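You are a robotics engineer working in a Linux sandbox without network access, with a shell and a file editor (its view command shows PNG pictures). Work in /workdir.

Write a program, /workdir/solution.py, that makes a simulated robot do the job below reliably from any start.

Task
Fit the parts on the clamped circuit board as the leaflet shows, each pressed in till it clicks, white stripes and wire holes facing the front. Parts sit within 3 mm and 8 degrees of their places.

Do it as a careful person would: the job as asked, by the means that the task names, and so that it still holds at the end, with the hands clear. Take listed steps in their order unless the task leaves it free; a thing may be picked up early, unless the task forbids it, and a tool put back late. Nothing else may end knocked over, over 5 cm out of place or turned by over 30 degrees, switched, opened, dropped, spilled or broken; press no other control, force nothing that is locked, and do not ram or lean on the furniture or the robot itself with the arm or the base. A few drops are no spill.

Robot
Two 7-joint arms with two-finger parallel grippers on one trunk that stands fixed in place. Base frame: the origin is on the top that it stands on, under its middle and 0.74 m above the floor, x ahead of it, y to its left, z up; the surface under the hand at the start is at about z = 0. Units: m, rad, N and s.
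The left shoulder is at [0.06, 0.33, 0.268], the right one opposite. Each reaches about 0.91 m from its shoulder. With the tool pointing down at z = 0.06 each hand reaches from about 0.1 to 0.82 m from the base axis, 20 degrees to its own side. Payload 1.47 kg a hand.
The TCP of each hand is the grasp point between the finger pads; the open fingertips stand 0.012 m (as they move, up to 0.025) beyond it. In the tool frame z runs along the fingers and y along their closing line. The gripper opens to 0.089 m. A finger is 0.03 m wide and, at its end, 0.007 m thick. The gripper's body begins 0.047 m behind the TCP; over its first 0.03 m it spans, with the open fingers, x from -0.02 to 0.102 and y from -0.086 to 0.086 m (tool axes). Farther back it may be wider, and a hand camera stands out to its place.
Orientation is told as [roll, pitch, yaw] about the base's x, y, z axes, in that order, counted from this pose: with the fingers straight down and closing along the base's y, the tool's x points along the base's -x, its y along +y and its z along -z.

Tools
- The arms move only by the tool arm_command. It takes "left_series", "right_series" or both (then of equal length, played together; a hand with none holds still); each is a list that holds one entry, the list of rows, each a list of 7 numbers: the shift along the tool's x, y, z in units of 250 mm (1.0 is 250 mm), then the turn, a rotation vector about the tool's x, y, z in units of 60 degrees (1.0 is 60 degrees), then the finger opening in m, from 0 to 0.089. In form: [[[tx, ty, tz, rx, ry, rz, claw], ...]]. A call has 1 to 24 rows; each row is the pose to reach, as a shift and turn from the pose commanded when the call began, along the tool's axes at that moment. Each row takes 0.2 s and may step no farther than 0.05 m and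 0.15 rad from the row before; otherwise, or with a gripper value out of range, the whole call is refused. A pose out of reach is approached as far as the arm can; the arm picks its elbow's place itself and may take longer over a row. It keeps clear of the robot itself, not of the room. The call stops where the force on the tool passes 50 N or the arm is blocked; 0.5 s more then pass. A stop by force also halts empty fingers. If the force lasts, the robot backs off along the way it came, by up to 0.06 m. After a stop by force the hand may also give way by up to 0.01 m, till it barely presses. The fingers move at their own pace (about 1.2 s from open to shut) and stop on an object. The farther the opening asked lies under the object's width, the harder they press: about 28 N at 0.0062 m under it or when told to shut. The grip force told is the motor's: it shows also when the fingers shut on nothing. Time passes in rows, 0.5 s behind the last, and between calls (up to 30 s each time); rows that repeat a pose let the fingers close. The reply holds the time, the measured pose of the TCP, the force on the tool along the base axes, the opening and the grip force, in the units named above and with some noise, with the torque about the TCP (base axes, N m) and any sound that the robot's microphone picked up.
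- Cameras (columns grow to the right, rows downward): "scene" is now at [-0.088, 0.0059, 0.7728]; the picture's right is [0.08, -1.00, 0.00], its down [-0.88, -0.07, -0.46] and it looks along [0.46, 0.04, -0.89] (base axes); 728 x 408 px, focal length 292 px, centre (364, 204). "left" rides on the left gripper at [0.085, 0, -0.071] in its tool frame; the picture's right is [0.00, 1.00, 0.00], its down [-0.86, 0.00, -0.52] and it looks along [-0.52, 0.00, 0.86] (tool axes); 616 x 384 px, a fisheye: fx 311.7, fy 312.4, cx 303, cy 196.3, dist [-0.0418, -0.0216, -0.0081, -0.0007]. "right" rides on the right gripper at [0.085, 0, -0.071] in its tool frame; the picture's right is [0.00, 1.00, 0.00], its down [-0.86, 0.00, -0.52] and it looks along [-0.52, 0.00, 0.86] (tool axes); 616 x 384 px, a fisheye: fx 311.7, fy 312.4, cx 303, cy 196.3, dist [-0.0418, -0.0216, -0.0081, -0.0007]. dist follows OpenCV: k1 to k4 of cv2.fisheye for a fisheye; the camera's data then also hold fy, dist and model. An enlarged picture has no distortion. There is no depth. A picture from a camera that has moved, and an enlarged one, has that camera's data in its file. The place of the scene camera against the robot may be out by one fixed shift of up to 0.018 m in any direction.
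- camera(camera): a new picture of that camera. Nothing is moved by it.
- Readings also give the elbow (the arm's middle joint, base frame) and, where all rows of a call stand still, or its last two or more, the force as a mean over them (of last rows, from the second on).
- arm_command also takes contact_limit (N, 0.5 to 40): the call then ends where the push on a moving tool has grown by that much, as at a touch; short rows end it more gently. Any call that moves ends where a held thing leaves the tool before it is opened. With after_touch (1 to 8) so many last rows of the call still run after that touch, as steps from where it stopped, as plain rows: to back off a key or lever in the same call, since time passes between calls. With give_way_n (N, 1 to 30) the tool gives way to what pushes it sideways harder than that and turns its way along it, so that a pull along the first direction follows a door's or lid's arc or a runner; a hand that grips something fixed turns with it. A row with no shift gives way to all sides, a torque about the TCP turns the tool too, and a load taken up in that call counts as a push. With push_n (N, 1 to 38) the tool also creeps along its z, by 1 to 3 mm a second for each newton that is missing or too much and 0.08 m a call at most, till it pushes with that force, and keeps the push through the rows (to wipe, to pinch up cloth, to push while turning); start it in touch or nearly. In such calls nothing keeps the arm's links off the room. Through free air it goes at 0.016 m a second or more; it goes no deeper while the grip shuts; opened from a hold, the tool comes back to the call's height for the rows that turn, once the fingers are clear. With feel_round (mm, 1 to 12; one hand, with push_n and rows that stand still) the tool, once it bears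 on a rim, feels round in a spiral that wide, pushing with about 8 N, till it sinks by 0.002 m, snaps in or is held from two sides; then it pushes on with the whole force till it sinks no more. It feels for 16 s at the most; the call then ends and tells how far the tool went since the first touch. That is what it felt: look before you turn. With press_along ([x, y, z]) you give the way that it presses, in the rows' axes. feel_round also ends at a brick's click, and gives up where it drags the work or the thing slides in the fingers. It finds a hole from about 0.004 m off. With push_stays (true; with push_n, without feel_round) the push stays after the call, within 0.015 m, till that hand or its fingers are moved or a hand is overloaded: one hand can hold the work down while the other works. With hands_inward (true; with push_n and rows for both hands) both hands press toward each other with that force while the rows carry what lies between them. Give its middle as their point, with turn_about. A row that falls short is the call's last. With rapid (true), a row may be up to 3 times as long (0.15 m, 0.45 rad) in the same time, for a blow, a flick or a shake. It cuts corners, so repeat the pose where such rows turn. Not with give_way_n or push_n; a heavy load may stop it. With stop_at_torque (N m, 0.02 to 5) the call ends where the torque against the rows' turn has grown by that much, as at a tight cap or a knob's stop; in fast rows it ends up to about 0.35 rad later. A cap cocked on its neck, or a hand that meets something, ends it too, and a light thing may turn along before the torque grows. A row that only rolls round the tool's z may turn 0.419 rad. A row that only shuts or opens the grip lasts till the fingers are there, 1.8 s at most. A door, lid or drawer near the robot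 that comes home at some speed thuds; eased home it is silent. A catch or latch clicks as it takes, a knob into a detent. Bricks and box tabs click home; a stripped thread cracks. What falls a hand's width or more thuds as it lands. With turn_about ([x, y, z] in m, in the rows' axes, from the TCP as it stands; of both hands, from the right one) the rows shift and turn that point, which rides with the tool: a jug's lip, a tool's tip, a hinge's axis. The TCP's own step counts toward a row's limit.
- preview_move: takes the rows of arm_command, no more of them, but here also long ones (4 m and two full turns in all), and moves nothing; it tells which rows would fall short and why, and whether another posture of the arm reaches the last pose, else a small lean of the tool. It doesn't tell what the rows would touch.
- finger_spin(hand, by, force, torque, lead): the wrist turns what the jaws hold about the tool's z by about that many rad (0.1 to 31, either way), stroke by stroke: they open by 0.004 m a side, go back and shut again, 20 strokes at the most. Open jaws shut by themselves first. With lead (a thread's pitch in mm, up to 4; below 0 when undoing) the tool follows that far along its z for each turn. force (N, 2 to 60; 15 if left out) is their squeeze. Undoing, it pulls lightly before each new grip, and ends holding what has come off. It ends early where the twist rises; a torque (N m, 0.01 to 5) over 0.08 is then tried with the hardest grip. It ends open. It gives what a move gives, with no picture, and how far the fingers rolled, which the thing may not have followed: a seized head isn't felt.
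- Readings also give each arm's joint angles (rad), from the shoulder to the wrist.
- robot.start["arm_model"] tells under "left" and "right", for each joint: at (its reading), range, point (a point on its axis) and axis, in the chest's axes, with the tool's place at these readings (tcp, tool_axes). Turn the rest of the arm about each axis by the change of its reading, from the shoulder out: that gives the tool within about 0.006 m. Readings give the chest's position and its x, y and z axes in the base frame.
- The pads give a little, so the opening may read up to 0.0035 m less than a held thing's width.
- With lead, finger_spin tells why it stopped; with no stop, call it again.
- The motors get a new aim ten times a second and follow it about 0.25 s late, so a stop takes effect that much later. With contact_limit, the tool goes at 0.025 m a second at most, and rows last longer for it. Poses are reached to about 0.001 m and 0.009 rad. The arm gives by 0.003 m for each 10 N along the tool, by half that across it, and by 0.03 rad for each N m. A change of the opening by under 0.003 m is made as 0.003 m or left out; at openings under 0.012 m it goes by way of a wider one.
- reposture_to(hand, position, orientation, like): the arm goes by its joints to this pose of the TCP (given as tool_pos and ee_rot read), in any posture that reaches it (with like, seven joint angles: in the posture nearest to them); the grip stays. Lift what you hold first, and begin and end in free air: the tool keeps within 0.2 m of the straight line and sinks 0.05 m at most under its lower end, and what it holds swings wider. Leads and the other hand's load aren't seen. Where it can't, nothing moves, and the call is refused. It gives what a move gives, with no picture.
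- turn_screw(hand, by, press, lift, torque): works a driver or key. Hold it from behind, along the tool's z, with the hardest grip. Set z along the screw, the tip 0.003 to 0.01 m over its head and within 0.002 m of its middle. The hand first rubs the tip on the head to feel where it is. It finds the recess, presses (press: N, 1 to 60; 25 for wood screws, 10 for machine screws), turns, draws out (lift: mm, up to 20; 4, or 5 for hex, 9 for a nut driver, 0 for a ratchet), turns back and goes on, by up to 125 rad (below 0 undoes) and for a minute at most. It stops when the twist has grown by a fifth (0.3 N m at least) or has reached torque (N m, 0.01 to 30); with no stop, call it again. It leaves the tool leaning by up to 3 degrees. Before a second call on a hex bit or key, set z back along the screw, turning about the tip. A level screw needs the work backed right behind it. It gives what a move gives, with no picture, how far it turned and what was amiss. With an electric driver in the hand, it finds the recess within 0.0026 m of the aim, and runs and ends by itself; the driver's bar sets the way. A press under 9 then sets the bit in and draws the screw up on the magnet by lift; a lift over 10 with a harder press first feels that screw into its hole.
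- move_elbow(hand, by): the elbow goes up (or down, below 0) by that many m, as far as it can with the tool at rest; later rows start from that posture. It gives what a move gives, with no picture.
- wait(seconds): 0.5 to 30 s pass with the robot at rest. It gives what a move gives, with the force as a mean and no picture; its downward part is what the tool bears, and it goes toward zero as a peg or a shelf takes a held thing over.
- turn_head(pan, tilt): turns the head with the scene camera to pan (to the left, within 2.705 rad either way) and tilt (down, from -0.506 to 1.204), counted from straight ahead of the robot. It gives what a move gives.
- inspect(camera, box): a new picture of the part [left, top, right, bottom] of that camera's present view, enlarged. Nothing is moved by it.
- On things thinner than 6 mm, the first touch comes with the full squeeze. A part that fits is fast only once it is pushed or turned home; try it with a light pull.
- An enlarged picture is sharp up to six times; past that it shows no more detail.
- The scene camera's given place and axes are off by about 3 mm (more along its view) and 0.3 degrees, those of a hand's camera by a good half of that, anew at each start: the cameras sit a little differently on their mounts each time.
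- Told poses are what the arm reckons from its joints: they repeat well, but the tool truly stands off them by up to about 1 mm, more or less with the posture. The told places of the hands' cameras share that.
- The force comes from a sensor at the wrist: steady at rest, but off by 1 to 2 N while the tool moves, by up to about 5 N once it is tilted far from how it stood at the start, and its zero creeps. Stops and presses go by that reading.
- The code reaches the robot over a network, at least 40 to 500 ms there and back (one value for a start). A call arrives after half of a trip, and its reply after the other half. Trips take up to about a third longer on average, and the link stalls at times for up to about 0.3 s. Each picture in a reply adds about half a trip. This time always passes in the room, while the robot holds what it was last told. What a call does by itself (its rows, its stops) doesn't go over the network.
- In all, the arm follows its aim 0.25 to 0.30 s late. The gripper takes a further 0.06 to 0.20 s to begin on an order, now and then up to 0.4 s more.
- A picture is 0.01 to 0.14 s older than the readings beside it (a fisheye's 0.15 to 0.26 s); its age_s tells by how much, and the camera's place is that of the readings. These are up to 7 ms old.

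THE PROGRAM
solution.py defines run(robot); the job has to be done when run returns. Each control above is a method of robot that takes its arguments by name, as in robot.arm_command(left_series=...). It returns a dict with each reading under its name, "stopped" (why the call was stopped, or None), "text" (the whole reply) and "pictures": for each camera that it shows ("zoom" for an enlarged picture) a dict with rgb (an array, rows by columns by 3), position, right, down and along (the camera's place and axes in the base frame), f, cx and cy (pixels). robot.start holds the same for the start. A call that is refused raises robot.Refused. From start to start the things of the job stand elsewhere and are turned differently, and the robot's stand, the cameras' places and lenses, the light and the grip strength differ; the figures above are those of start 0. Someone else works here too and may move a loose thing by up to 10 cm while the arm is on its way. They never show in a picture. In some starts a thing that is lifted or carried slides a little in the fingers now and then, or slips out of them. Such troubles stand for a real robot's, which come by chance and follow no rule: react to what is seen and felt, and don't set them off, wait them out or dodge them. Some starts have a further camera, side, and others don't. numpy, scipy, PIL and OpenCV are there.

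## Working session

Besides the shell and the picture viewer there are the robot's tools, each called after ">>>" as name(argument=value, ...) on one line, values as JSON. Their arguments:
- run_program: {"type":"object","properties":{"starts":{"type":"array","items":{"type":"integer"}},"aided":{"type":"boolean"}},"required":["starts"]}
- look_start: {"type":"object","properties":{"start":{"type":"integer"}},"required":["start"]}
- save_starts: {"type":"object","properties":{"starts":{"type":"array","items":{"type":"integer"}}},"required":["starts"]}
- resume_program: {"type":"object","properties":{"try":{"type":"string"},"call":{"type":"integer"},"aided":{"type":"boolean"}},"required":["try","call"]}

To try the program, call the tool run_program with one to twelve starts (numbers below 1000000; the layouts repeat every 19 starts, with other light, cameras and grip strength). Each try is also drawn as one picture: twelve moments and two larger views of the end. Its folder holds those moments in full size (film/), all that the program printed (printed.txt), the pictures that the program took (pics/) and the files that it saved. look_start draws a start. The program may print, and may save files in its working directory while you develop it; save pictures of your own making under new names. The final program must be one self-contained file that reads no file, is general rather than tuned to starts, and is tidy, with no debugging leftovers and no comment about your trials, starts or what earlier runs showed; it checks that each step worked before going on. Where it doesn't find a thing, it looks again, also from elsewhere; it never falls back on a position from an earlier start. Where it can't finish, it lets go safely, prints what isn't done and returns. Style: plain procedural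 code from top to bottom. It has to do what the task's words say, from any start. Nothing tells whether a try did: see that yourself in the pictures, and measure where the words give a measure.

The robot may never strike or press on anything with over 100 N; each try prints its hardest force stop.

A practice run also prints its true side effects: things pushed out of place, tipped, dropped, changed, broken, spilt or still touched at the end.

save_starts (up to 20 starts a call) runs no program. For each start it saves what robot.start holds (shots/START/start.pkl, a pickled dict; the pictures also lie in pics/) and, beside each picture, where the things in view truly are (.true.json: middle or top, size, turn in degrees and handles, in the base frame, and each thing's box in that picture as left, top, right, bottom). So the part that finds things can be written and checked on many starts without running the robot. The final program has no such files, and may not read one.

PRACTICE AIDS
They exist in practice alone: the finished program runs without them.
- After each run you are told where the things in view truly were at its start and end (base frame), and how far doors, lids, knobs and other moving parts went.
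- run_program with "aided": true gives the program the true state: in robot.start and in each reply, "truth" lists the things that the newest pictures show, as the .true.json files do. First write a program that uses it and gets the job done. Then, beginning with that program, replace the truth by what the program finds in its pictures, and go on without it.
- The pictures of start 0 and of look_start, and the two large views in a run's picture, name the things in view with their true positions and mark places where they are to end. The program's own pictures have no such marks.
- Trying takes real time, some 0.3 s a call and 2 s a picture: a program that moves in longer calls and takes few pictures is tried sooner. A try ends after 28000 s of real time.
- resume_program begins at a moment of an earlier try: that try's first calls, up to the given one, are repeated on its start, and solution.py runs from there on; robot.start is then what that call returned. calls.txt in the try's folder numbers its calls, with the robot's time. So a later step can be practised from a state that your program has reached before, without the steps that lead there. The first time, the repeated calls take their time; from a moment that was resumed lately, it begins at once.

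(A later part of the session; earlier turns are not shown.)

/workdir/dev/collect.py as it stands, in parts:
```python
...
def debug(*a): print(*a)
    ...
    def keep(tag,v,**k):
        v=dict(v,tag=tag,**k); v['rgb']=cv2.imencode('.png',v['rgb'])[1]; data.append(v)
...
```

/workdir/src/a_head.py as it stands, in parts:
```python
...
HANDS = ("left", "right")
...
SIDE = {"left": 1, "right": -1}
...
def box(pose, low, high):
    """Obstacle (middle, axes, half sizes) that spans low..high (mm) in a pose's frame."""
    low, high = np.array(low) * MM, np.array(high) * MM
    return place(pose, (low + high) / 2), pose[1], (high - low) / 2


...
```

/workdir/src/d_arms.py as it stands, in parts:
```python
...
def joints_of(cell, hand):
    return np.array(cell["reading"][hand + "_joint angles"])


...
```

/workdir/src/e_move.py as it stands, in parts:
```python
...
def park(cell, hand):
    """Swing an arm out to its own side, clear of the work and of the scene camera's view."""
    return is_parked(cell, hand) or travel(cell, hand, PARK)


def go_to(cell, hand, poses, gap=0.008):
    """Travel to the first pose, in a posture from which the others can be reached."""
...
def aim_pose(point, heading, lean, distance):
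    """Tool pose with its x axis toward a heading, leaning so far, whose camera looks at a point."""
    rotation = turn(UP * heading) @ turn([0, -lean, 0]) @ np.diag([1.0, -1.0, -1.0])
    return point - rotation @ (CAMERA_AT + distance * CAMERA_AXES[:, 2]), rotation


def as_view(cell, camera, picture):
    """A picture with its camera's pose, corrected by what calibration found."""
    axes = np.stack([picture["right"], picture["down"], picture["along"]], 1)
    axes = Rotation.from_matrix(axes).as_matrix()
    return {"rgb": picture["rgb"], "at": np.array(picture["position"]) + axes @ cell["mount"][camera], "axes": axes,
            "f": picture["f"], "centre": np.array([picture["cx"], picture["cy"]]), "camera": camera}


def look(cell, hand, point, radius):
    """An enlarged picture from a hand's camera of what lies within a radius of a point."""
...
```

```bash
cd /workdir && ls && ls src dev runs && cat src/a_head.py src/d_arms.py
```

```text
dev
pics
runs
shots
solution.py
src
start0
dev:
base.py
collect.py
kin0.py
mont.py
mot0.py
util.py

runs:
002_start6
003_start0
004_start0
005_start0
006_start0
007_start0
008_start1
008_start5
008_start8

src:
a_head.py
d_arms.py
e_move.py
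"""Fit eleven through-hole parts on the clamped board, in the leaflet's order.

A lying part is taken by its pin end with one hand and passed to the other hand,
which takes it by its top. Poses come from fitting shape models to pictures.
A pose is a pair (position, rotation matrix); lengths are in m unless marked mm.
"""
import itertools

import cv2
import numpy as np
from scipy.spatial import ConvexHull
from scipy.spatial.transform import Rotation

MM = 0.001
HANDS = ("left", "right")
OTHER = {"left": "right", "right": "left"}
SIDE = {"left": 1, "right": -1}
UP = np.array([0.0, 0.0, 1.0])
TOOL_DOWN = np.diag([-1.0, 1.0, -1.0])


# ---------------------------------------------------------------- geometry

def turn(vector):
    return Rotation.from_rotvec(vector).as_matrix()


def turn_between(first, second):
    """Rotation vector, in the outer frame, that takes one rotation to the other."""
    return Rotation.from_matrix(second @ np.swapaxes(first, -1, -2)).as_rotvec()


def unit(vector):
    vector = np.asarray(vector, float)
    return vector / (np.linalg.norm(vector, axis=-1, keepdims=True) + 1e-12)


def axes_from(x, z):
    """Rotation with the given z axis and its x axis as near to x as can be."""
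    z = unit(z)
    x = unit(x - z * np.dot(x, z))
    return np.stack([x, np.cross(z, x), z], 1)


def compose(outer, inner):
    return outer[0] + outer[1] @ inner[0], outer[1] @ inner[1]


def invert(pose):
    return -pose[1].T @ pose[0], pose[1].T


def place(pose, points):
    return np.asarray(points) @ pose[1].T + pose[0]


def shifted(pose, by):
    return pose[0] + by, pose[1]


def box(pose, low, high):
    """Obstacle (middle, axes, half sizes) that spans low..high (mm) in a pose's frame."""
    low, high = np.array(low) * MM, np.array(high) * MM
    return place(pose, (low + high) / 2), pose[1], (high - low) / 2


def box_distance(points, boxes):
    """Signed distance of each point to the nearest of the boxes."""
    nearest = np.full(points.shape[:-1], 1.0)
    for middle, axes, half in boxes:
        over = np.abs((points - middle) @ axes) - half
        outside = np.sqrt((np.maximum(over, 0) ** 2).sum(-1))
        nearest = np.minimum(nearest, outside + np.minimum(over.max(-1), 0))
    return nearest


# ---------------------------------------------------------------- arm model

OPEN = 0.089
CAMERA_AT = np.array([0.085, 0.0, -0.071])
CAMERA_AXES = axes_from(np.array([0.0, 1.0, 0.0]), [-0.519, 0.0, 0.855])
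PARK = np.array([-1.45, -0.45, 0.0, 2.5, 0.0, 1.1, -1.0])
SEEDS = np.array([[swing, 0.0, 0.0, 2.2, 0.0, 1.0, roll] for swing in (-0.4, 1.0) for roll in (-2.4, 0.0, 2.4)]
                 + [[0.5 - lean, -0.5, lean, 2.4, 0.5 * lean, 1.2, roll] for lean in (-1, 1) for roll in (-2.6, 2.6)])


def finger_reach(width):
    """How far the fingertips stand beyond the TCP; they swing on 55 mm links."""
    return np.sqrt(0.055 ** 2 - (width / 2 - 0.009) ** 2) - 0.030


def read_arm(start, hand):
    model = start["arm_model"][hand]
    chest = np.array(start["chest position"]), np.array(start["chest axes"]).T
    axes = unit(np.array(model["axis"]) @ chest[1].T)
    cross = np.cross(np.eye(3), axes[:, None])
    tool_axes = Rotation.from_matrix(np.array(model["tool_axes"]).T).as_matrix()
    return {"at": np.array(model["at"]), "range": np.array(model["range"]).T, "points": place(chest, model["point"]),
            "axes": axes, "cross": cross, "tool": compose(chest, (np.array(model["tcp"]), tool_axes))}


def forward(arm, joints):
    """Tool positions, tool axes, joint points and joint axes for rows of joint angles."""
    change = np.atleast_2d(joints) - arm["at"]
    rotation, shift = np.eye(3)[None], np.zeros((len(change), 3))
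    points, axes = np.zeros((2, len(change), 7, 3))
    for j, cross in enumerate(arm["cross"]):
        points[:, j] = rotation @ arm["points"][j] + shift
        axes[:, j] = rotation @ arm["axes"][j]
        angle = change[:, j, None, None]
        rotation = rotation @ (np.eye(3) + np.sin(angle) * cross + (1 - np.cos(angle)) * (cross @ cross))
        shift = points[:, j] - rotation @ arm["points"][j]
    return rotation @ arm["tool"][0] + shift, rotation @ arm["tool"][1], points, axes


def inverse(arm, pose, joints, easing=35):
    """Joint angles for a pose from each row of seeds, and which of them reach it."""
    joints = np.array(np.atleast_2d(joints), float)
    low, high = arm["range"]
    for step in range(easing + 12):
        position, rotation, points, axes = forward(arm, joints)
        error = np.hstack([pose[0] - position, 0.3 * turn_between(rotation, pose[1])])
        motion = np.concatenate([np.cross(axes, position[:, None] - points), 0.3 * axes], 2)
        jacobian = motion.transpose(0, 2, 1)
        ease = np.zeros_like(joints)
        if step < easing:
            ease = np.maximum(0, low + 0.5 - joints) - np.maximum(0, joints - high + 0.5)
            ease -= joints * [0, 0, 0.15, 0, 0.03, 0, 0]
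        rest = error[..., None] - jacobian @ ease[..., None]
        change = ease + (motion @ np.linalg.solve(jacobian @ motion + 1e-4 * np.eye(6), rest))[..., 0]
        change *= np.minimum(1, 0.4 / (np.abs(change).max(1, keepdims=True) + 1e-9))
        joints = np.clip(joints + change, low, high)
    return joints, np.linalg.norm(error, axis=1) < 0.5 * MM


def joint_room(arm, joints):
    return np.minimum(joints - arm["range"][0], arm["range"][1] - joints).min(-1)


def hand_balls(width):
    """Rows of (x, y, z, radius) in the tool frame that cover the hand."""
    tip, half = finger_reach(width), width / 2
    balls = [(0.091, 0, -0.081, 0.022), (0.062, 0, -0.104, 0.014), (-0.038, 0, -0.098, 0.022),
             (0, 0, -0.13, 0.047), (0, 0, -0.175, 0.047), (0, 0, -0.22, 0.052), (0, 0, -0.265, 0.05)]
    for side in (1, -1):
        balls += [(0, side * 0.022, -0.067, 0.028), (0, side * 0.018, -0.1, 0.036),
                  (0, side * (half + 0.012), tip - 0.048, 0.015), (0, side * (0.8 * half + 0.034), tip - 0.075, 0.016)]
        balls += [(x, side * (half + 0.005), tip - z, 0.009) for x in (-0.009, 0.009) for z in (0.007, 0.025)]
    return np.array(balls)


def body_balls(cell, hand, joints):
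    """Middles and radii of the balls that cover an arm, its hand and what it holds."""
    position, rotation, points, _ = forward(cell["arm"][hand], joints)
    balls = hand_balls(cell["width"][hand])
    if cell["holds"][hand]:
        balls = np.vstack([balls, (0, 0, 0.026, 0.024)])
    shoulder, elbow, wrist = points[:, 1], points[:, 3], points[:, 5]
    links = [shoulder + (points[:, 2] - shoulder) * k for k in (0, 0.35, 0.7)]
    links += [elbow + (wrist - elbow) * k for k in (0, 0.3, 0.55, 0.8, 1)]
    middles = np.concatenate([np.stack(links, 1), position[:, None] + balls[:, :3] @ rotation.transpose(0, 2, 1)], 1)
    return middles, np.concatenate([[0.11, 0.085, 0.07, 0.1, 0.075, 0.06, 0.07, 0.075], balls[:, 3]])


def trunk_balls(cell):
    """Rows of (x, y, z, radius) that cover the two arm columns and the camera mast."""
    balls = [(-0.02 - 0.06 * z, 0, z, 0.05) for z in np.arange(0, 0.85, 0.05)]
    for hand in HANDS:
        x, y, _ = cell["arm"][hand]["points"][0]
        balls += [(x, y, z, 0.058) for z in np.arange(0.03, 0.25, 0.04)] + [(x, y, -0.005, 0.068)]
    return np.array(balls)


def clearance(cell, hand, joints, boxes, other_joints=None):
    """Least gap of an arm to the table, the boxes and the rest of the robot, for each posture."""
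    middles, radii = body_balls(cell, hand, joints)
    gap = (np.minimum(box_distance(middles[:, 3:], boxes), middles[:, 3:, 2]) - radii[3:]).min(1)
    if other_joints is None:
        other_joints = joints_of(cell, OTHER[hand])
    others, other_radii = body_balls(cell, OTHER[hand], other_joints)
    trunk = trunk_balls(cell)
    others, other_radii = np.vstack([others[0], trunk[:, :3]]), np.concatenate([other_radii, trunk[:, 3]])
    apart = np.linalg.norm(middles[:, 7:, None] - others, axis=-1) - radii[7:, None] - other_radii
    apart[:, 0, -len(trunk):] += 0.06
    links = np.linalg.norm(middles[:, 3:7, None] - others[:-len(trunk)], axis=-1)
    links -= radii[3:7, None] + other_radii[:-len(trunk)]
    return np.minimum(gap, np.minimum(apart.min((1, 2)), links.min((1, 2))))


def joints_of(cell, hand):
    return np.array(cell["reading"][hand + "_joint angles"])


def tool_pose(cell, hand):
    reading = cell["reading"]
    rotation = Rotation.from_euler("xyz", reading[hand + "_ee_rot"]).as_matrix() @ TOOL_DOWN
    return np.array(reading[hand + "_tool_pos"]), rotation


def find_posture(cell, hand, poses, boxes, other_joints=None, gap=0.008):
    """The best free posture for the first pose from which the arm can go on to the others.

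    Returns (cost, joint angles), or None.
    """
    arm = cell["arm"][hand]
    now = joints_of(cell, hand)
    joints, good = inverse(arm, poses[0], np.vstack([SEEDS, now]))
    joints = joints[good]
    if not len(joints):
        return None
    room, following = joint_room(arm, joints), joints
    good = clearance(cell, hand, joints, boxes, other_joints) > gap
    for pose in poses[1:]:
        following, reached = inverse(arm, pose, following, easing=0)
        room = np.minimum(room, joint_room(arm, following))
        good &= reached & (clearance(cell, hand, following, cell["furniture"], other_joints) > -0.004)
    stretch = np.maximum(0, 1.0 - following[:, 3])
    cost = (6 * np.maximum(0, 0.3 - room) + 0.4 * np.abs(joints[:, 2]) + 0.2 * np.abs(joints[:, 4]) + stretch
            + 0.06 * np.abs(joints - now).max(1))
    cost[~good | (room < 0.06) | (stretch > 0.4)] = np.inf
    best = np.argmin(cost)
    return (cost[best], joints[best]) if np.isfinite(cost[best]) else None
```

```bash
cd /workdir && cat src/e_move.py dev/collect.py dev/util.py dev/mont.py; ls runs/008_start1 runs/008_start1/pics
```

```text
# ---------------------------------------------------------------- moving and looking

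def note(cell, reply):
    cell["reading"] = reply
    return reply


def obstacles(cell):
    """Boxes for all that is known to stand on the table."""
    return cell["furniture"] + [thing_box(thing) for thing in cell["loose"] + cell["fitted"]]


def slide(cell, hand, pose, step=0.04, **options):
    """Take the tool along a straight line to a pose."""
    position, rotation = tool_pose(cell, hand)
    shift = rotation.T @ (pose[0] - position)
    twist = rotation.T @ turn_between(rotation, pose[1])
    count = int(np.clip(np.ceil(max(np.linalg.norm(shift) / step, np.linalg.norm(twist) / 0.14)), 1, 24))
    whole = np.concatenate([shift / 0.25, twist / (np.pi / 3)])
    rows = [(whole * k / count).tolist() + [cell["asked"][hand]] for k in range(1, count + 1)]
    return note(cell, cell["robot"].arm_command(**{hand + "_series": [rows]}, **options))


def set_fingers(cell, hand, opening):
    """Drive the fingers to an opening and return the width at which they come to rest."""
    cell["asked"][hand] = float(opening)
    rows = [[0.0] * 6 + [float(opening)]]
    cell["width"][hand] = note(cell, cell["robot"].arm_command(**{hand + "_series": [rows]}))[hand + "_width"]
    return cell["width"][hand]


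def path_gap(cell, hand, first, last, boxes):
    """How much clearer than it must be the straight joint path between two postures is."""
    share = np.linspace(0, 1, 6 + int(14 * np.abs(last - first).max()))[:, None]
    joints = first + share * (last - first)
    gaps = clearance(cell, hand, joints, boxes)
    tcp = forward(cell["arm"][hand], joints)[0]
    gone = np.concatenate([[0], np.cumsum(np.linalg.norm(np.diff(tcp, axis=0), axis=1))])
    needed = np.minimum(0.015, np.minimum(gaps[0] + 0.1 * gone, gaps[-1] + 0.1 * (gone[-1] - gone)) - 0.003)
    line = unit(tcp[-1] - tcp[0])
    astray = np.linalg.norm(tcp - tcp[0] - np.outer((tcp - tcp[0]) @ line, line), axis=1).max()
    return min((gaps - needed).min(), 0.17 - astray, tcp[:, 2].min() + 0.04 - min(tcp[0, 2], tcp[-1, 2]))


def plan_path(cell, hand, goal):
    """Postures that lead from the present one to the goal through free air, or None."""
    arm, now, boxes = cell["arm"][hand], joints_of(cell, hand), obstacles(cell)
    if path_gap(cell, hand, now, goal, boxes) > 0:
        return [goal]
    ways = []
    for rise, inward in ((0.05, 0), (0.1, 0), (0.05, 0.07), (0.16, 0.05), (0.1, 0.14), (0.1, -0.06)):
        for shares in ((0.5,), (0.25, 0.75), (0, 1), (0, 0.5, 1)):
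            ways.append((rise, inward, shares))
    for rise, inward, shares in sorted(ways, key=lambda way: way[0] + abs(way[1]) + 0.04 * len(way[2])):
        joints = now + np.array(shares)[:, None] * (goal - now)
        position, rotation, _, _ = forward(arm, joints)
        ends = forward(arm, np.vstack([now, goal]))[0]
        position[:, 2] = np.maximum(position[:, 2], np.interp(shares, (0, 1), ends[:, 2])) + rise
        position += inward * unit([0.25, 0.3 * SIDE[hand], 0] - position * [1, 1, 0])
        joints, reached = inverse(arm, (position, rotation), joints, easing=0)
        stops = [now, *joints, goal]
        if (reached.all() and joint_room(arm, joints).min() > 0.02
                and all(path_gap(cell, hand, a, b, boxes) > 0 for a, b in zip(stops, stops[1:]))):
            return stops[1:]
    return None


def swing(cell, hand, joints, pose=None, splits=2):
    """One move by the joints; a move that the robot refuses is tried in halves."""
    if pose is None:
        position, rotation, _, _ = forward(cell["arm"][hand], joints)
        pose = position[0], rotation[0]
    angles = Rotation.from_matrix(pose[1] @ TOOL_DOWN).as_euler("xyz")
    try:
        reply = cell["robot"].reposture_to(hand=hand, position=pose[0].tolist(), orientation=angles.tolist(),
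                                           like=joints.tolist())
    except cell["robot"].Refused as e:
        debug("refused", hand, joints_of(cell, hand), joints, e)
        halfway = (joints_of(cell, hand) + joints) / 2
        return splits > 0 and swing(cell, hand, halfway, None, splits - 1) and swing(cell, hand, joints, pose, splits - 1)
    note(cell, reply)
    debug("swing", hand, pose[0], joints, reply["time_s"], reply["stopped"])
    return np.linalg.norm(tool_pose(cell, hand)[0] - pose[0]) < 0.01


def travel(cell, hand, joints, pose=None):
    """Bring an arm to a posture, sending the other arm aside if it bars the way."""
    path = plan_path(cell, hand, joints)
    if path is None and not is_parked(cell, OTHER[hand]) and joints is not PARK and park(cell, OTHER[hand]):
        path = plan_path(cell, hand, joints)
    if path is None:
        debug("no path", hand, joints_of(cell, hand), joints)
        return False
    return all(swing(cell, hand, stop) for stop in path[:-1]) and swing(cell, hand, joints, pose)


def is_parked(cell, hand):
    return np.abs(joints_of(cell, hand) - PARK)[[1, 3]].max() < 0.3 and joints_of(cell, hand)[0] < -1.0


def park(cell, hand):
    """Swing an arm out to its own side, clear of the work and of the scene camera's view."""
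    return is_parked(cell, hand) or travel(cell, hand, PARK)


def go_to(cell, hand, poses, gap=0.008):
    """Travel to the first pose, in a posture from which the others can be reached."""
    found = find_posture(cell, hand, poses, obstacles(cell), gap=gap)
    if found is None:
        found = find_posture(cell, hand, poses, obstacles(cell), PARK, gap)
        if found is None or not park(cell, OTHER[hand]):
            return False
    return travel(cell, hand, found[1], poses[0])


def aim_pose(point, heading, lean, distance):
    """Tool pose with its x axis toward a heading, leaning so far, whose camera looks at a point."""
    rotation = turn(UP * heading) @ turn([0, -lean, 0]) @ np.diag([1.0, -1.0, -1.0])
    return point - rotation @ (CAMERA_AT + distance * CAMERA_AXES[:, 2]), rotation


def as_view(cell, camera, picture):
    """A picture with its camera's pose, corrected by what calibration found."""
    axes = np.stack([picture["right"], picture["down"], picture["along"]], 1)
    axes = Rotation.from_matrix(axes).as_matrix()
    return {"rgb": picture["rgb"], "at": np.array(picture["position"]) + axes @ cell["mount"][camera], "axes": axes,
            "f": picture["f"], "centre": np.array([picture["cx"], picture["cy"]]), "camera": camera}


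def look(cell, hand, point, radius):
    """An enlarged picture from a hand's camera of what lies within a radius of a point."""
    lens = cell["lens"][hand]
    tool = tool_pose(cell, hand)
    ray = (place(invert(tool), point) - CAMERA_AT) @ CAMERA_AXES
    off_axis = np.arctan2(np.hypot(ray[0], ray[1]), ray[2])
    middle = np.array([lens["cx"], lens["cy"]]) + lens["f"] * off_axis * unit(ray[:2])
    size = np.array(lens["rgb"].shape[1::-1])
    half = np.clip(lens["f"] * np.arctan(radius / np.linalg.norm(ray)), 52, size[1] / 2 - 1)
    middle = np.clip(middle, half, size - half)
    area = np.concatenate([middle - half, middle + half]).round().astype(int).tolist()
    view = as_view(cell, hand, cell["robot"].inspect(camera=hand, box=area)["pictures"]["zoom"])
    view.update(tool=tool, width=cell["width"][hand])
    return view

import pickle
np.set_printoptions(precision=3,suppress=True,linewidth=200)
def debug(*a): print(*a)
def thing_box(t): return t
def run(robot):
    s=robot.start
    cell=dict(robot=robot,arm={h:read_arm(s,h) for h in HANDS},reading=s,width={h:0.089 for h in HANDS},asked={h:0.089 for h in HANDS},holds={h:None for h in HANDS},furniture=[],loose=[],fitted=[],
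       mount={c:np.zeros(3) for c in('left','right','scene')},lens=s['pictures'])
    data=[]
    def keep(tag,v,**k):
        v=dict(v,tag=tag,**k); v['rgb']=cv2.imencode('.png',v['rgb'])[1]; data.append(v)
    cell['furniture']=[box((np.zeros(3),np.eye(3)),(520,-400,0),(800,400,270))]
    for h in HANDS:
        if not park(cell,h): print('NOPARK',h)
    r=note(cell,robot.turn_head(pan=0.0,tilt=1.1))
    r=robot.camera(camera='scene'); T=r['truth']; keep('wide',as_view(cell,'scene',r['pictures']['scene']),truth=T,q=[joints_of(cell,h) for h in HANDS])
    for x in(120,284,448):
        for y in(100,200):
            keep('survey',as_view(cell,'scene',robot.inspect(camera='scene',box=[x-15,y-5,x+179,y+104])['pictures']['zoom']))
    N={t['name']:t for t in T}; cell['furniture']=[]
    for t in T:
        if t['name'] in('leaflet','board carton','emptied bin'):
            c=np.array(t['centre']); R=turn(UP*np.radians(t['yaw'])); h=np.array(t['size'])/2
            if t['name']=='leaflet':
                cell['furniture'].append(box((c*[1,1,0]-R[:,1]*h[1],R@turn([-0.47,0,0])),(-215,-5,0),(215,150,305)))
            else: cell['furniture'].append((c,R,h+0.005))
    L,Rr=N['left kitting block']['centre'],N['right kitting block']['centre']
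    B=np.array([max(L[0],Rr[0])+0.01,round((L[1]+Rr[1])/2/0.05)*0.05,0.024])
    for y in(-0.5,0.52): cell['furniture'].append(box((B*[1,1,0]+[0.33,y,0],np.eye(3)),(-90,-120,0),(90,120,125)))
    cell['furniture'].append(box((np.zeros(3),np.eye(3)),(-1000,-1000,-100),(1000,1000,45)))
    for h in HANDS:
        for head,lean in((np.pi,0.2),(SIDE[h]*-np.pi/2,0.1)):
            p=aim_pose(B,head,lean,0.24)
            if go_to(cell,h,[p]):
                keep('board',look(cell,h,B,0.13))
                keep('fingers',look(cell,h,place(tool_pose(cell,h),[0,0,-0.005]),0.07))
        for t in T:
            P=np.array(t['centre'])
            if t['size'][0]>0.05 or (P[1]>0)!=(h=='left'): continue
            if cell['width'][h]>0.05: set_fingers(cell,h,0.04)
            n=0
            out=np.arctan2(P[1]-0.33*SIDE[h],P[0]-0.06)
            for d in(-1.9*SIDE[h],0,1.9*SIDE[h],-2.6*SIDE[h],2.6*SIDE[h]):
                R=turn(UP*(out+d))@np.diag([1.,-1,-1]); p=(np.array([P[0],P[1],0.105])+0.012*R[:,0],R)
                f=find_posture(cell,h,[p],obstacles(cell))
                if f is not None and travel(cell,h,f[1],p):
                    keep('part',look(cell,h,P,0.042),truth=t); n+=1
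                if n==2: break
            if n<2: print('FEW',t,n)
        park(cell,h)
    pickle.dump(data,open('data.pkl','wb'))
import json,glob,os,cv2,numpy as np
def loadpic(path):
    d=json.load(open(path.replace('.png','.json')))
    for k in('position','right','down','along','dist'):
        if k in d: d[k]=np.array(d[k])
    d['rgb']=cv2.imread(path)[...,::-1].copy(); return d
def ray(pic,uv):
    uv=np.atleast_2d(uv); d=pic['along']+((uv[:,:1]-pic['cx'])*pic['right']+(uv[:,1:]-pic['cy'])*pic['down'])/pic['f']
    return d/np.linalg.norm(d,axis=1)[:,None]
def onplane(pic,uv,z):
    d=ray(pic,uv); return pic['position']+d*((z-pic['position'][2])/d[:,2])[:,None]
import sys,cv2,numpy as np,glob
def mont(ims,cols,size,out):
    t=[]
    for im in ims:
        if isinstance(im,str): im=cv2.imread(im)
        s=size/max(im.shape[:2]); im=cv2.resize(im,None,fx=s,fy=s,interpolation=cv2.INTER_AREA if s<1 else cv2.INTER_CUBIC)
        c=np.zeros((size,size,3),np.uint8); c[:im.shape[0],:im.shape[1]]=im[:size,:size]; t.append(c)
    while len(t)%cols: t.append(np.zeros_like(t[0]))
    cv2.imwrite(out,np.vstack([np.hstack(t[i:i+cols]) for i in range(0,len(t),cols)]))
if __name__=='__main__':
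    mont(sys.argv[4:],int(sys.argv[2]),int(sys.argv[3]),sys.argv[1])
runs/008_start1:
calls.txt
film
film.png
pics
printed.txt
solution.py

runs/008_start1/pics:
000_left.json
000_left.png
000_right.json
000_right.png
000_scene.json
000_scene.png
006_scene.json
006_scene.png
007_zoom.json
007_zoom.png
008_zoom.json
008_zoom.png
009_zoom.json
009_zoom.png
010_zoom.json
010_zoom.png
011_zoom.json
011_zoom.png
012_zoom.json
012_zoom.png
```

```bash
cd /workdir && python3 - <<'E'
import cv2,numpy as np
ims=[cv2.imread(f'runs/008_start{s}/pics/006_scene.png') for s in (1,5,8)]
ims.append(cv2.imread('runs/008_start1/pics/008_zoom.png'))
cv2.imwrite('pics/m.png',np.vstack([np.hstack(ims[:2]),np.hstack(ims[2:])]))
E
cat runs/008_start1/calls.txt; cat runs/008_start1/printed.txt | head -30
```

```text
1 4.7 s reposture_to
2 6.8 s reposture_to
3 8.8 s reposture_to
4 10.1 s turn_head
5 10.2 s camera
6 10.4 s inspect
7 10.6 s inspect
8 10.8 s inspect
9 11.0 s inspect
10 11.2 s inspect
11 11.3 s inspect
swing left [0.1   0.661 0.218] [-1.45 -0.45  0.    2.5   0.    1.1  -1.  ] 4.7 None
swing right [ 0.47  -0.45   0.334] [-0.325 -0.174  0.041  1.922 -0.005  1.397 -1.63 ] 6.8 None
swing right [ 0.1   -0.661  0.218] [-1.45 -0.45  0.    2.5   0.    1.1  -1.  ] 8.8 None
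Traceback (most recent call last):
  File "solution.py", line 395, in run
    L,Rr=N['left kitting block']['centre'],N['right kitting block']['centre']
                                           ~^^^^^^^^^^^^^^^^^^^^^^^
KeyError: 'right kitting block'[ WARN:0@0.026] global loadsave.cpp:275 findDecoder imread_('runs/008_start8/pics/006_scene.png'): can't open/read file: check file path/integrity
Traceback (most recent call last):
  File "<stdin>", line 4, in <module>
ValueError: all the input arrays must have same number of dimensions, but the array at index 0 has 1 dimension(s) and the array at index 1 has 3 dimension(s)
```

View /workdir/pics/m.png

```text
The path /workdir/pics/m.png does not exist. Please provide a valid path.
```

```bash
cd /workdir && python3 - <<'E'
import cv2,numpy as np,glob
ims=[cv2.imread(sorted(glob.glob(f'runs/008_start{s}/pics/*_scene.png'))[-1]) for s in (1,5,8)]
ims.append(cv2.imread('runs/008_start1/pics/008_zoom.png'))
cv2.imwrite('pics/m.png',np.vstack([np.hstack(ims[:2]),np.hstack(ims[2:])]))
E
```

```text
(no output)
```

View /workdir/pics/m.png

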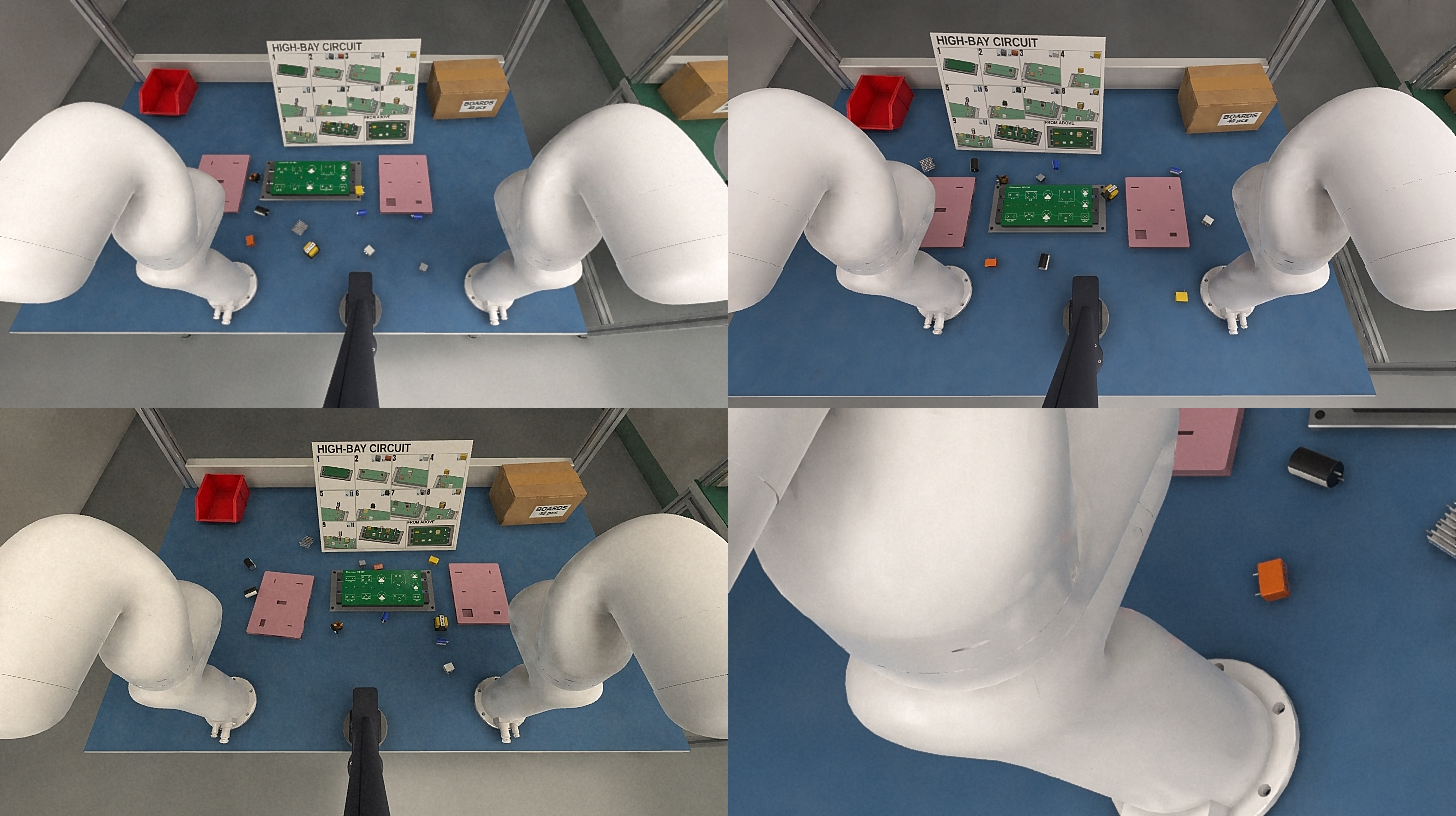

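```bash
cd /workdir && cat > dev/truth.py <<'E'
import json,glob,numpy as np
def layout(n):
    T={}
    for f in sorted(glob.glob(f'/workdir/shots/{n}/pics/*.true.json')):
        d=json.load(open(f))
        d=d if isinstance(d,list) else d.get('things',d)
        for t in d: T[(t['name'],tuple(np.round(t['centre'],2)))]=t
    return list(T.values())
E
python3 - <<'E'
import sys; sys.path.insert(0,'dev')
from truth import *
import cv2
print(layout(3)[:3])
im=np.full((700,1400,3),255,np.uint8)
P=lambda x,y:(int(700-y*900),int(680-x*800))
for n in range(19):
    L=layout(n); print(n,len(L),sum(t['size'][0]<0.05 for t in L),end=' | ')
    for t in L:
        c=t['centre']
        if t['size'][0]<0.05: cv2.circle(im,P(c[0],c[1]),5,(0,0,0),-1)
        else: cv2.circle(im,P(c[0],c[1]),8,{'le':(0,160,0),'bo':(0,128,255),'em':(0,0,255),'ri':(200,0,200)}.get(t['name'][:2],(255,0,0)),1)
for y in(-.33,.33): cv2.circle(im,P(0.0,y),60,(128,128,128),2)
for v in np.arange(-.7,.71,.1): cv2.line(im,P(0,v),P(.85,v),(220,220,220),1)
for v in np.arange(0,.85,.1): cv2.line(im,P(v,-.75),P(v,.75),(220,220,220),1)
cv2.imwrite('pics/m.png',im)
E
```

```text
[{'name': 'mains terminal', 'centre': [0.162, 0.021, 0.007], 'size': [0.026, 0.014, 0.023], 'yaw': 16.0, 'tilt': 90, 'foot_top_z': [0.0, 0.014], 'box': [330, 251, 340, 261]}, {'name': 'film capacitor', 'centre': [0.258, -0.473, 0.006], 'size': [0.026, 0.012, 0.026], 'yaw': -115.0, 'tilt': 90, 'foot_top_z': [0.0, 0.012], 'box': [470, 194, 479, 202]}, {'name': 'ring choke', 'centre': [0.416, 0.283, 0.009], 'size': [0.028, 0.02, 0.034], 'yaw': -41.0, 'tilt': 98, 'foot_top_z': [-0.003, 0.021], 'box': [237, 195, 249, 206]}]
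0 14 11 | 1 14 11 | 2 14 11 | 3 15 11 | 4 15 10 | 5 15 11 | 6 14 11 | 7 15 11 | 8 15 11 | 9 14 11 | 10 14 11 | 11 14 11 | 12 14 11 | 13 15 11 | 14 15 11 | 15 15 11 | 16 14 11 | 17 14 11 | 18 14 11 | 
```

View /workdir/pics/m.png

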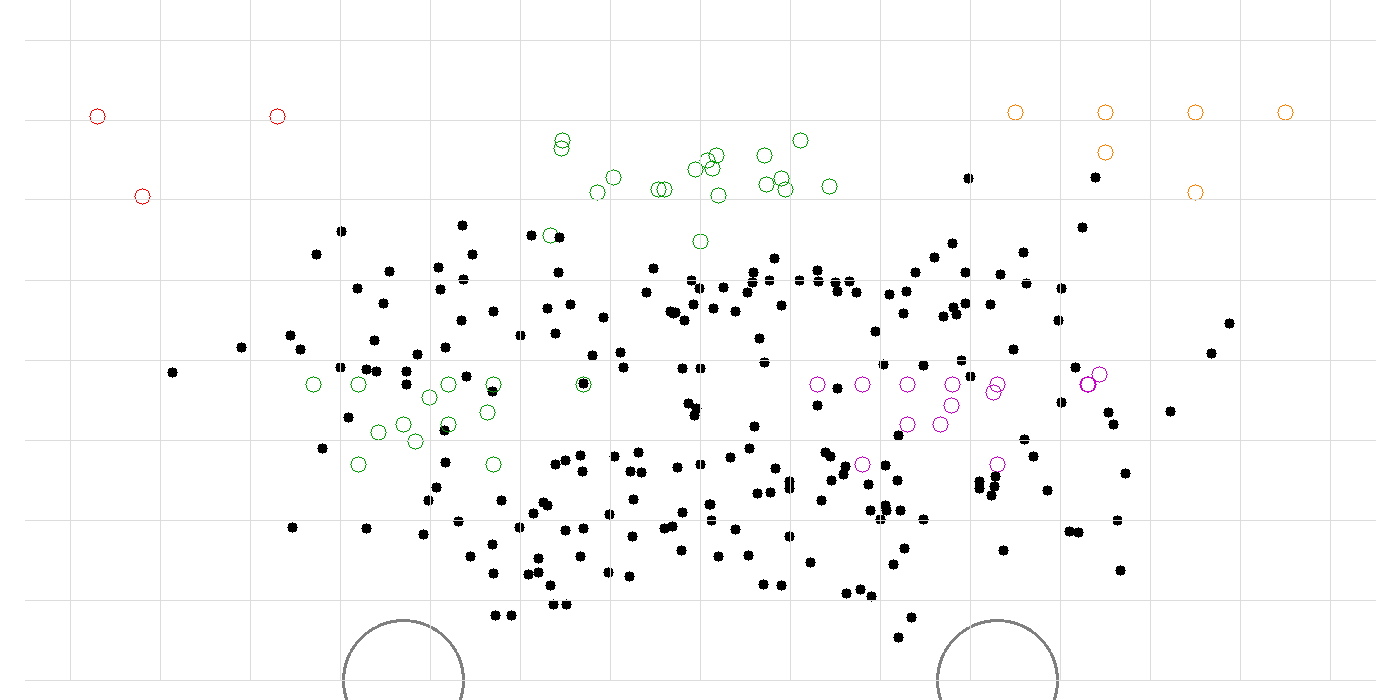

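```bash
cd /workdir && python3 - <<'E'
import sys; sys.path.insert(0,'dev')
from truth import *
for n in range(19):
    print(n,[(t['name'][:6],t.get('tilt',0),t['foot_top_z'][0]) for t in layout(n) if t['size'][0]<0.05 and (t.get('tilt',0) not in(90,98,102) or t['foot_top_z'][0]>0.002) and not(t['name'][:5]=='trans' and t.get('tilt',0)==0 and t['name'][5]=='f' and t['foot_top_z'][0]<0.002)])
E
python3 - <<'E'
s=open('/workdir/dev/collect.py').read()
s=s.replace("""    for x in(120,284,448):
        for y in(100,200):
            keep('survey',as_view(cell,'scene',robot.inspect(camera='scene',box=[x-15,y-5,x+179,y+104])['pictures']['zoom']))
    N={t['name']:t for t in T}; cell['furniture']=[]
""","""    T=list(T)
    def merge(new):
        for t in new:
            if not any(t['name']==u['name'] and np.linalg.norm(np.subtract(t['centre'],u['centre']))<0.01 for u in T): T.append(t)
    merge(s['truth'])
    for x in(180,354):
        for y in(125,215):
            r=robot.inspect(camera='scene',box=[x,y,x+194,y+109]); merge(r.get('truth',[]))
            keep('survey',as_view(cell,'scene',r['pictures']['zoom']))
    cell['furniture']=[box((np.zeros(3),np.eye(3)),(450,-400,0),(800,400,270)),box((np.zeros(3),np.eye(3)),(-1000,-1000,-100),(1000,1000,130))]
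    for h in HANDS:
        for x,y,head in((0.2,0.55,0.0),(0.48,0.45,np.pi),(0.3,0.1,np.pi)):
            P=np.array([x,y*SIDE[h],0])
            for d in (0,0.6,-0.6,1.2,-1.2):
                p=aim_pose(P,head+d,0.35,0.42)
                if go_to(cell,h,[p]):
                    keep('handsurvey',look(cell,h,P,0.4),q=[joints_of(cell,k) for k in HANDS],d=d); break
            else: print('NOSURVEY',h,x,y)
        park(cell,h)
    N={t['name']:t for t in T}; cell['furniture']=[]
""")
s=s.replace("""    L,Rr=N['left kitting block']['centre'],N['right kitting block']['centre']
    B=np.array([max(L[0],Rr[0])+0.01,round((L[1]+Rr[1])/2/0.05)*0.05,0.024])
""","""    K=[np.array(N[k]['centre'])+[0.01,o,0] for k,o in(('left kitting block',-0.28),('right kitting block',0.28)) if k in N]
    B=np.mean(K,0); B[2]=0.024
    data[0]['truth']=T
""")
s=s.replace("def debug(*a): print(*a)","def debug(*a):\n    if a[0]!='swing' or a[-1]: print(*a)")
open('/workdir/dev/collect.py','w').write(s)
E
cd /workdir && cat src/a_head.py src/d_arms.py src/e_move.py dev/collect.py > solution.py
```

```text
0 [('power ', 0, 0.0)]
1 [('film c', 90, 0.008), ('power ', 0, 0.0)]
2 [('power ', 0, 0.0)]
3 [('power ', 0, 0.0)]
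4 [('power ', 0, 0.0)]
5 [('ring c', 106, -0.006), ('power ', 20, -0.005)]
6 [('ring c', 82, -0.001), ('dimmin', 90, 0.008), ('bulk c', 111, 0.0), ('power ', 0, 0.0)]
7 [('bulk c', 0, 0.007), ('power ', 0, 0.0)]
8 [('mains ', 41, -0.004), ('bulk c', 100, -0.002), ('power ', 0, 0.0)]
9 [('ring c', 112, -0.006), ('bulk c', 105, 0.0), ('power ', 0, 0.0)]
10 [('ring c', 107, -0.005), ('power ', 0, 0.0)]
11 [('film c', 0, 0.007), ('ring c', 90, 0.005), ('power ', 0, 0.0), ('output', 90, 0.008)]
12 [('dimmin', 90, 0.008), ('power ', 0, 0.0)]
13 [('power ', 0, 0.0)]
14 [('dimmin', 116, 0.0), ('power ', 0, 0.0)]
15 [('power ', 0, 0.0), ('transi', 100, -0.003)]
16 [('power ', 16, -0.004)]
17 [('bulk c', 100, 0.0), ('power ', 0, 0.0)]
18 [('power ', 0, 0.0)]
```

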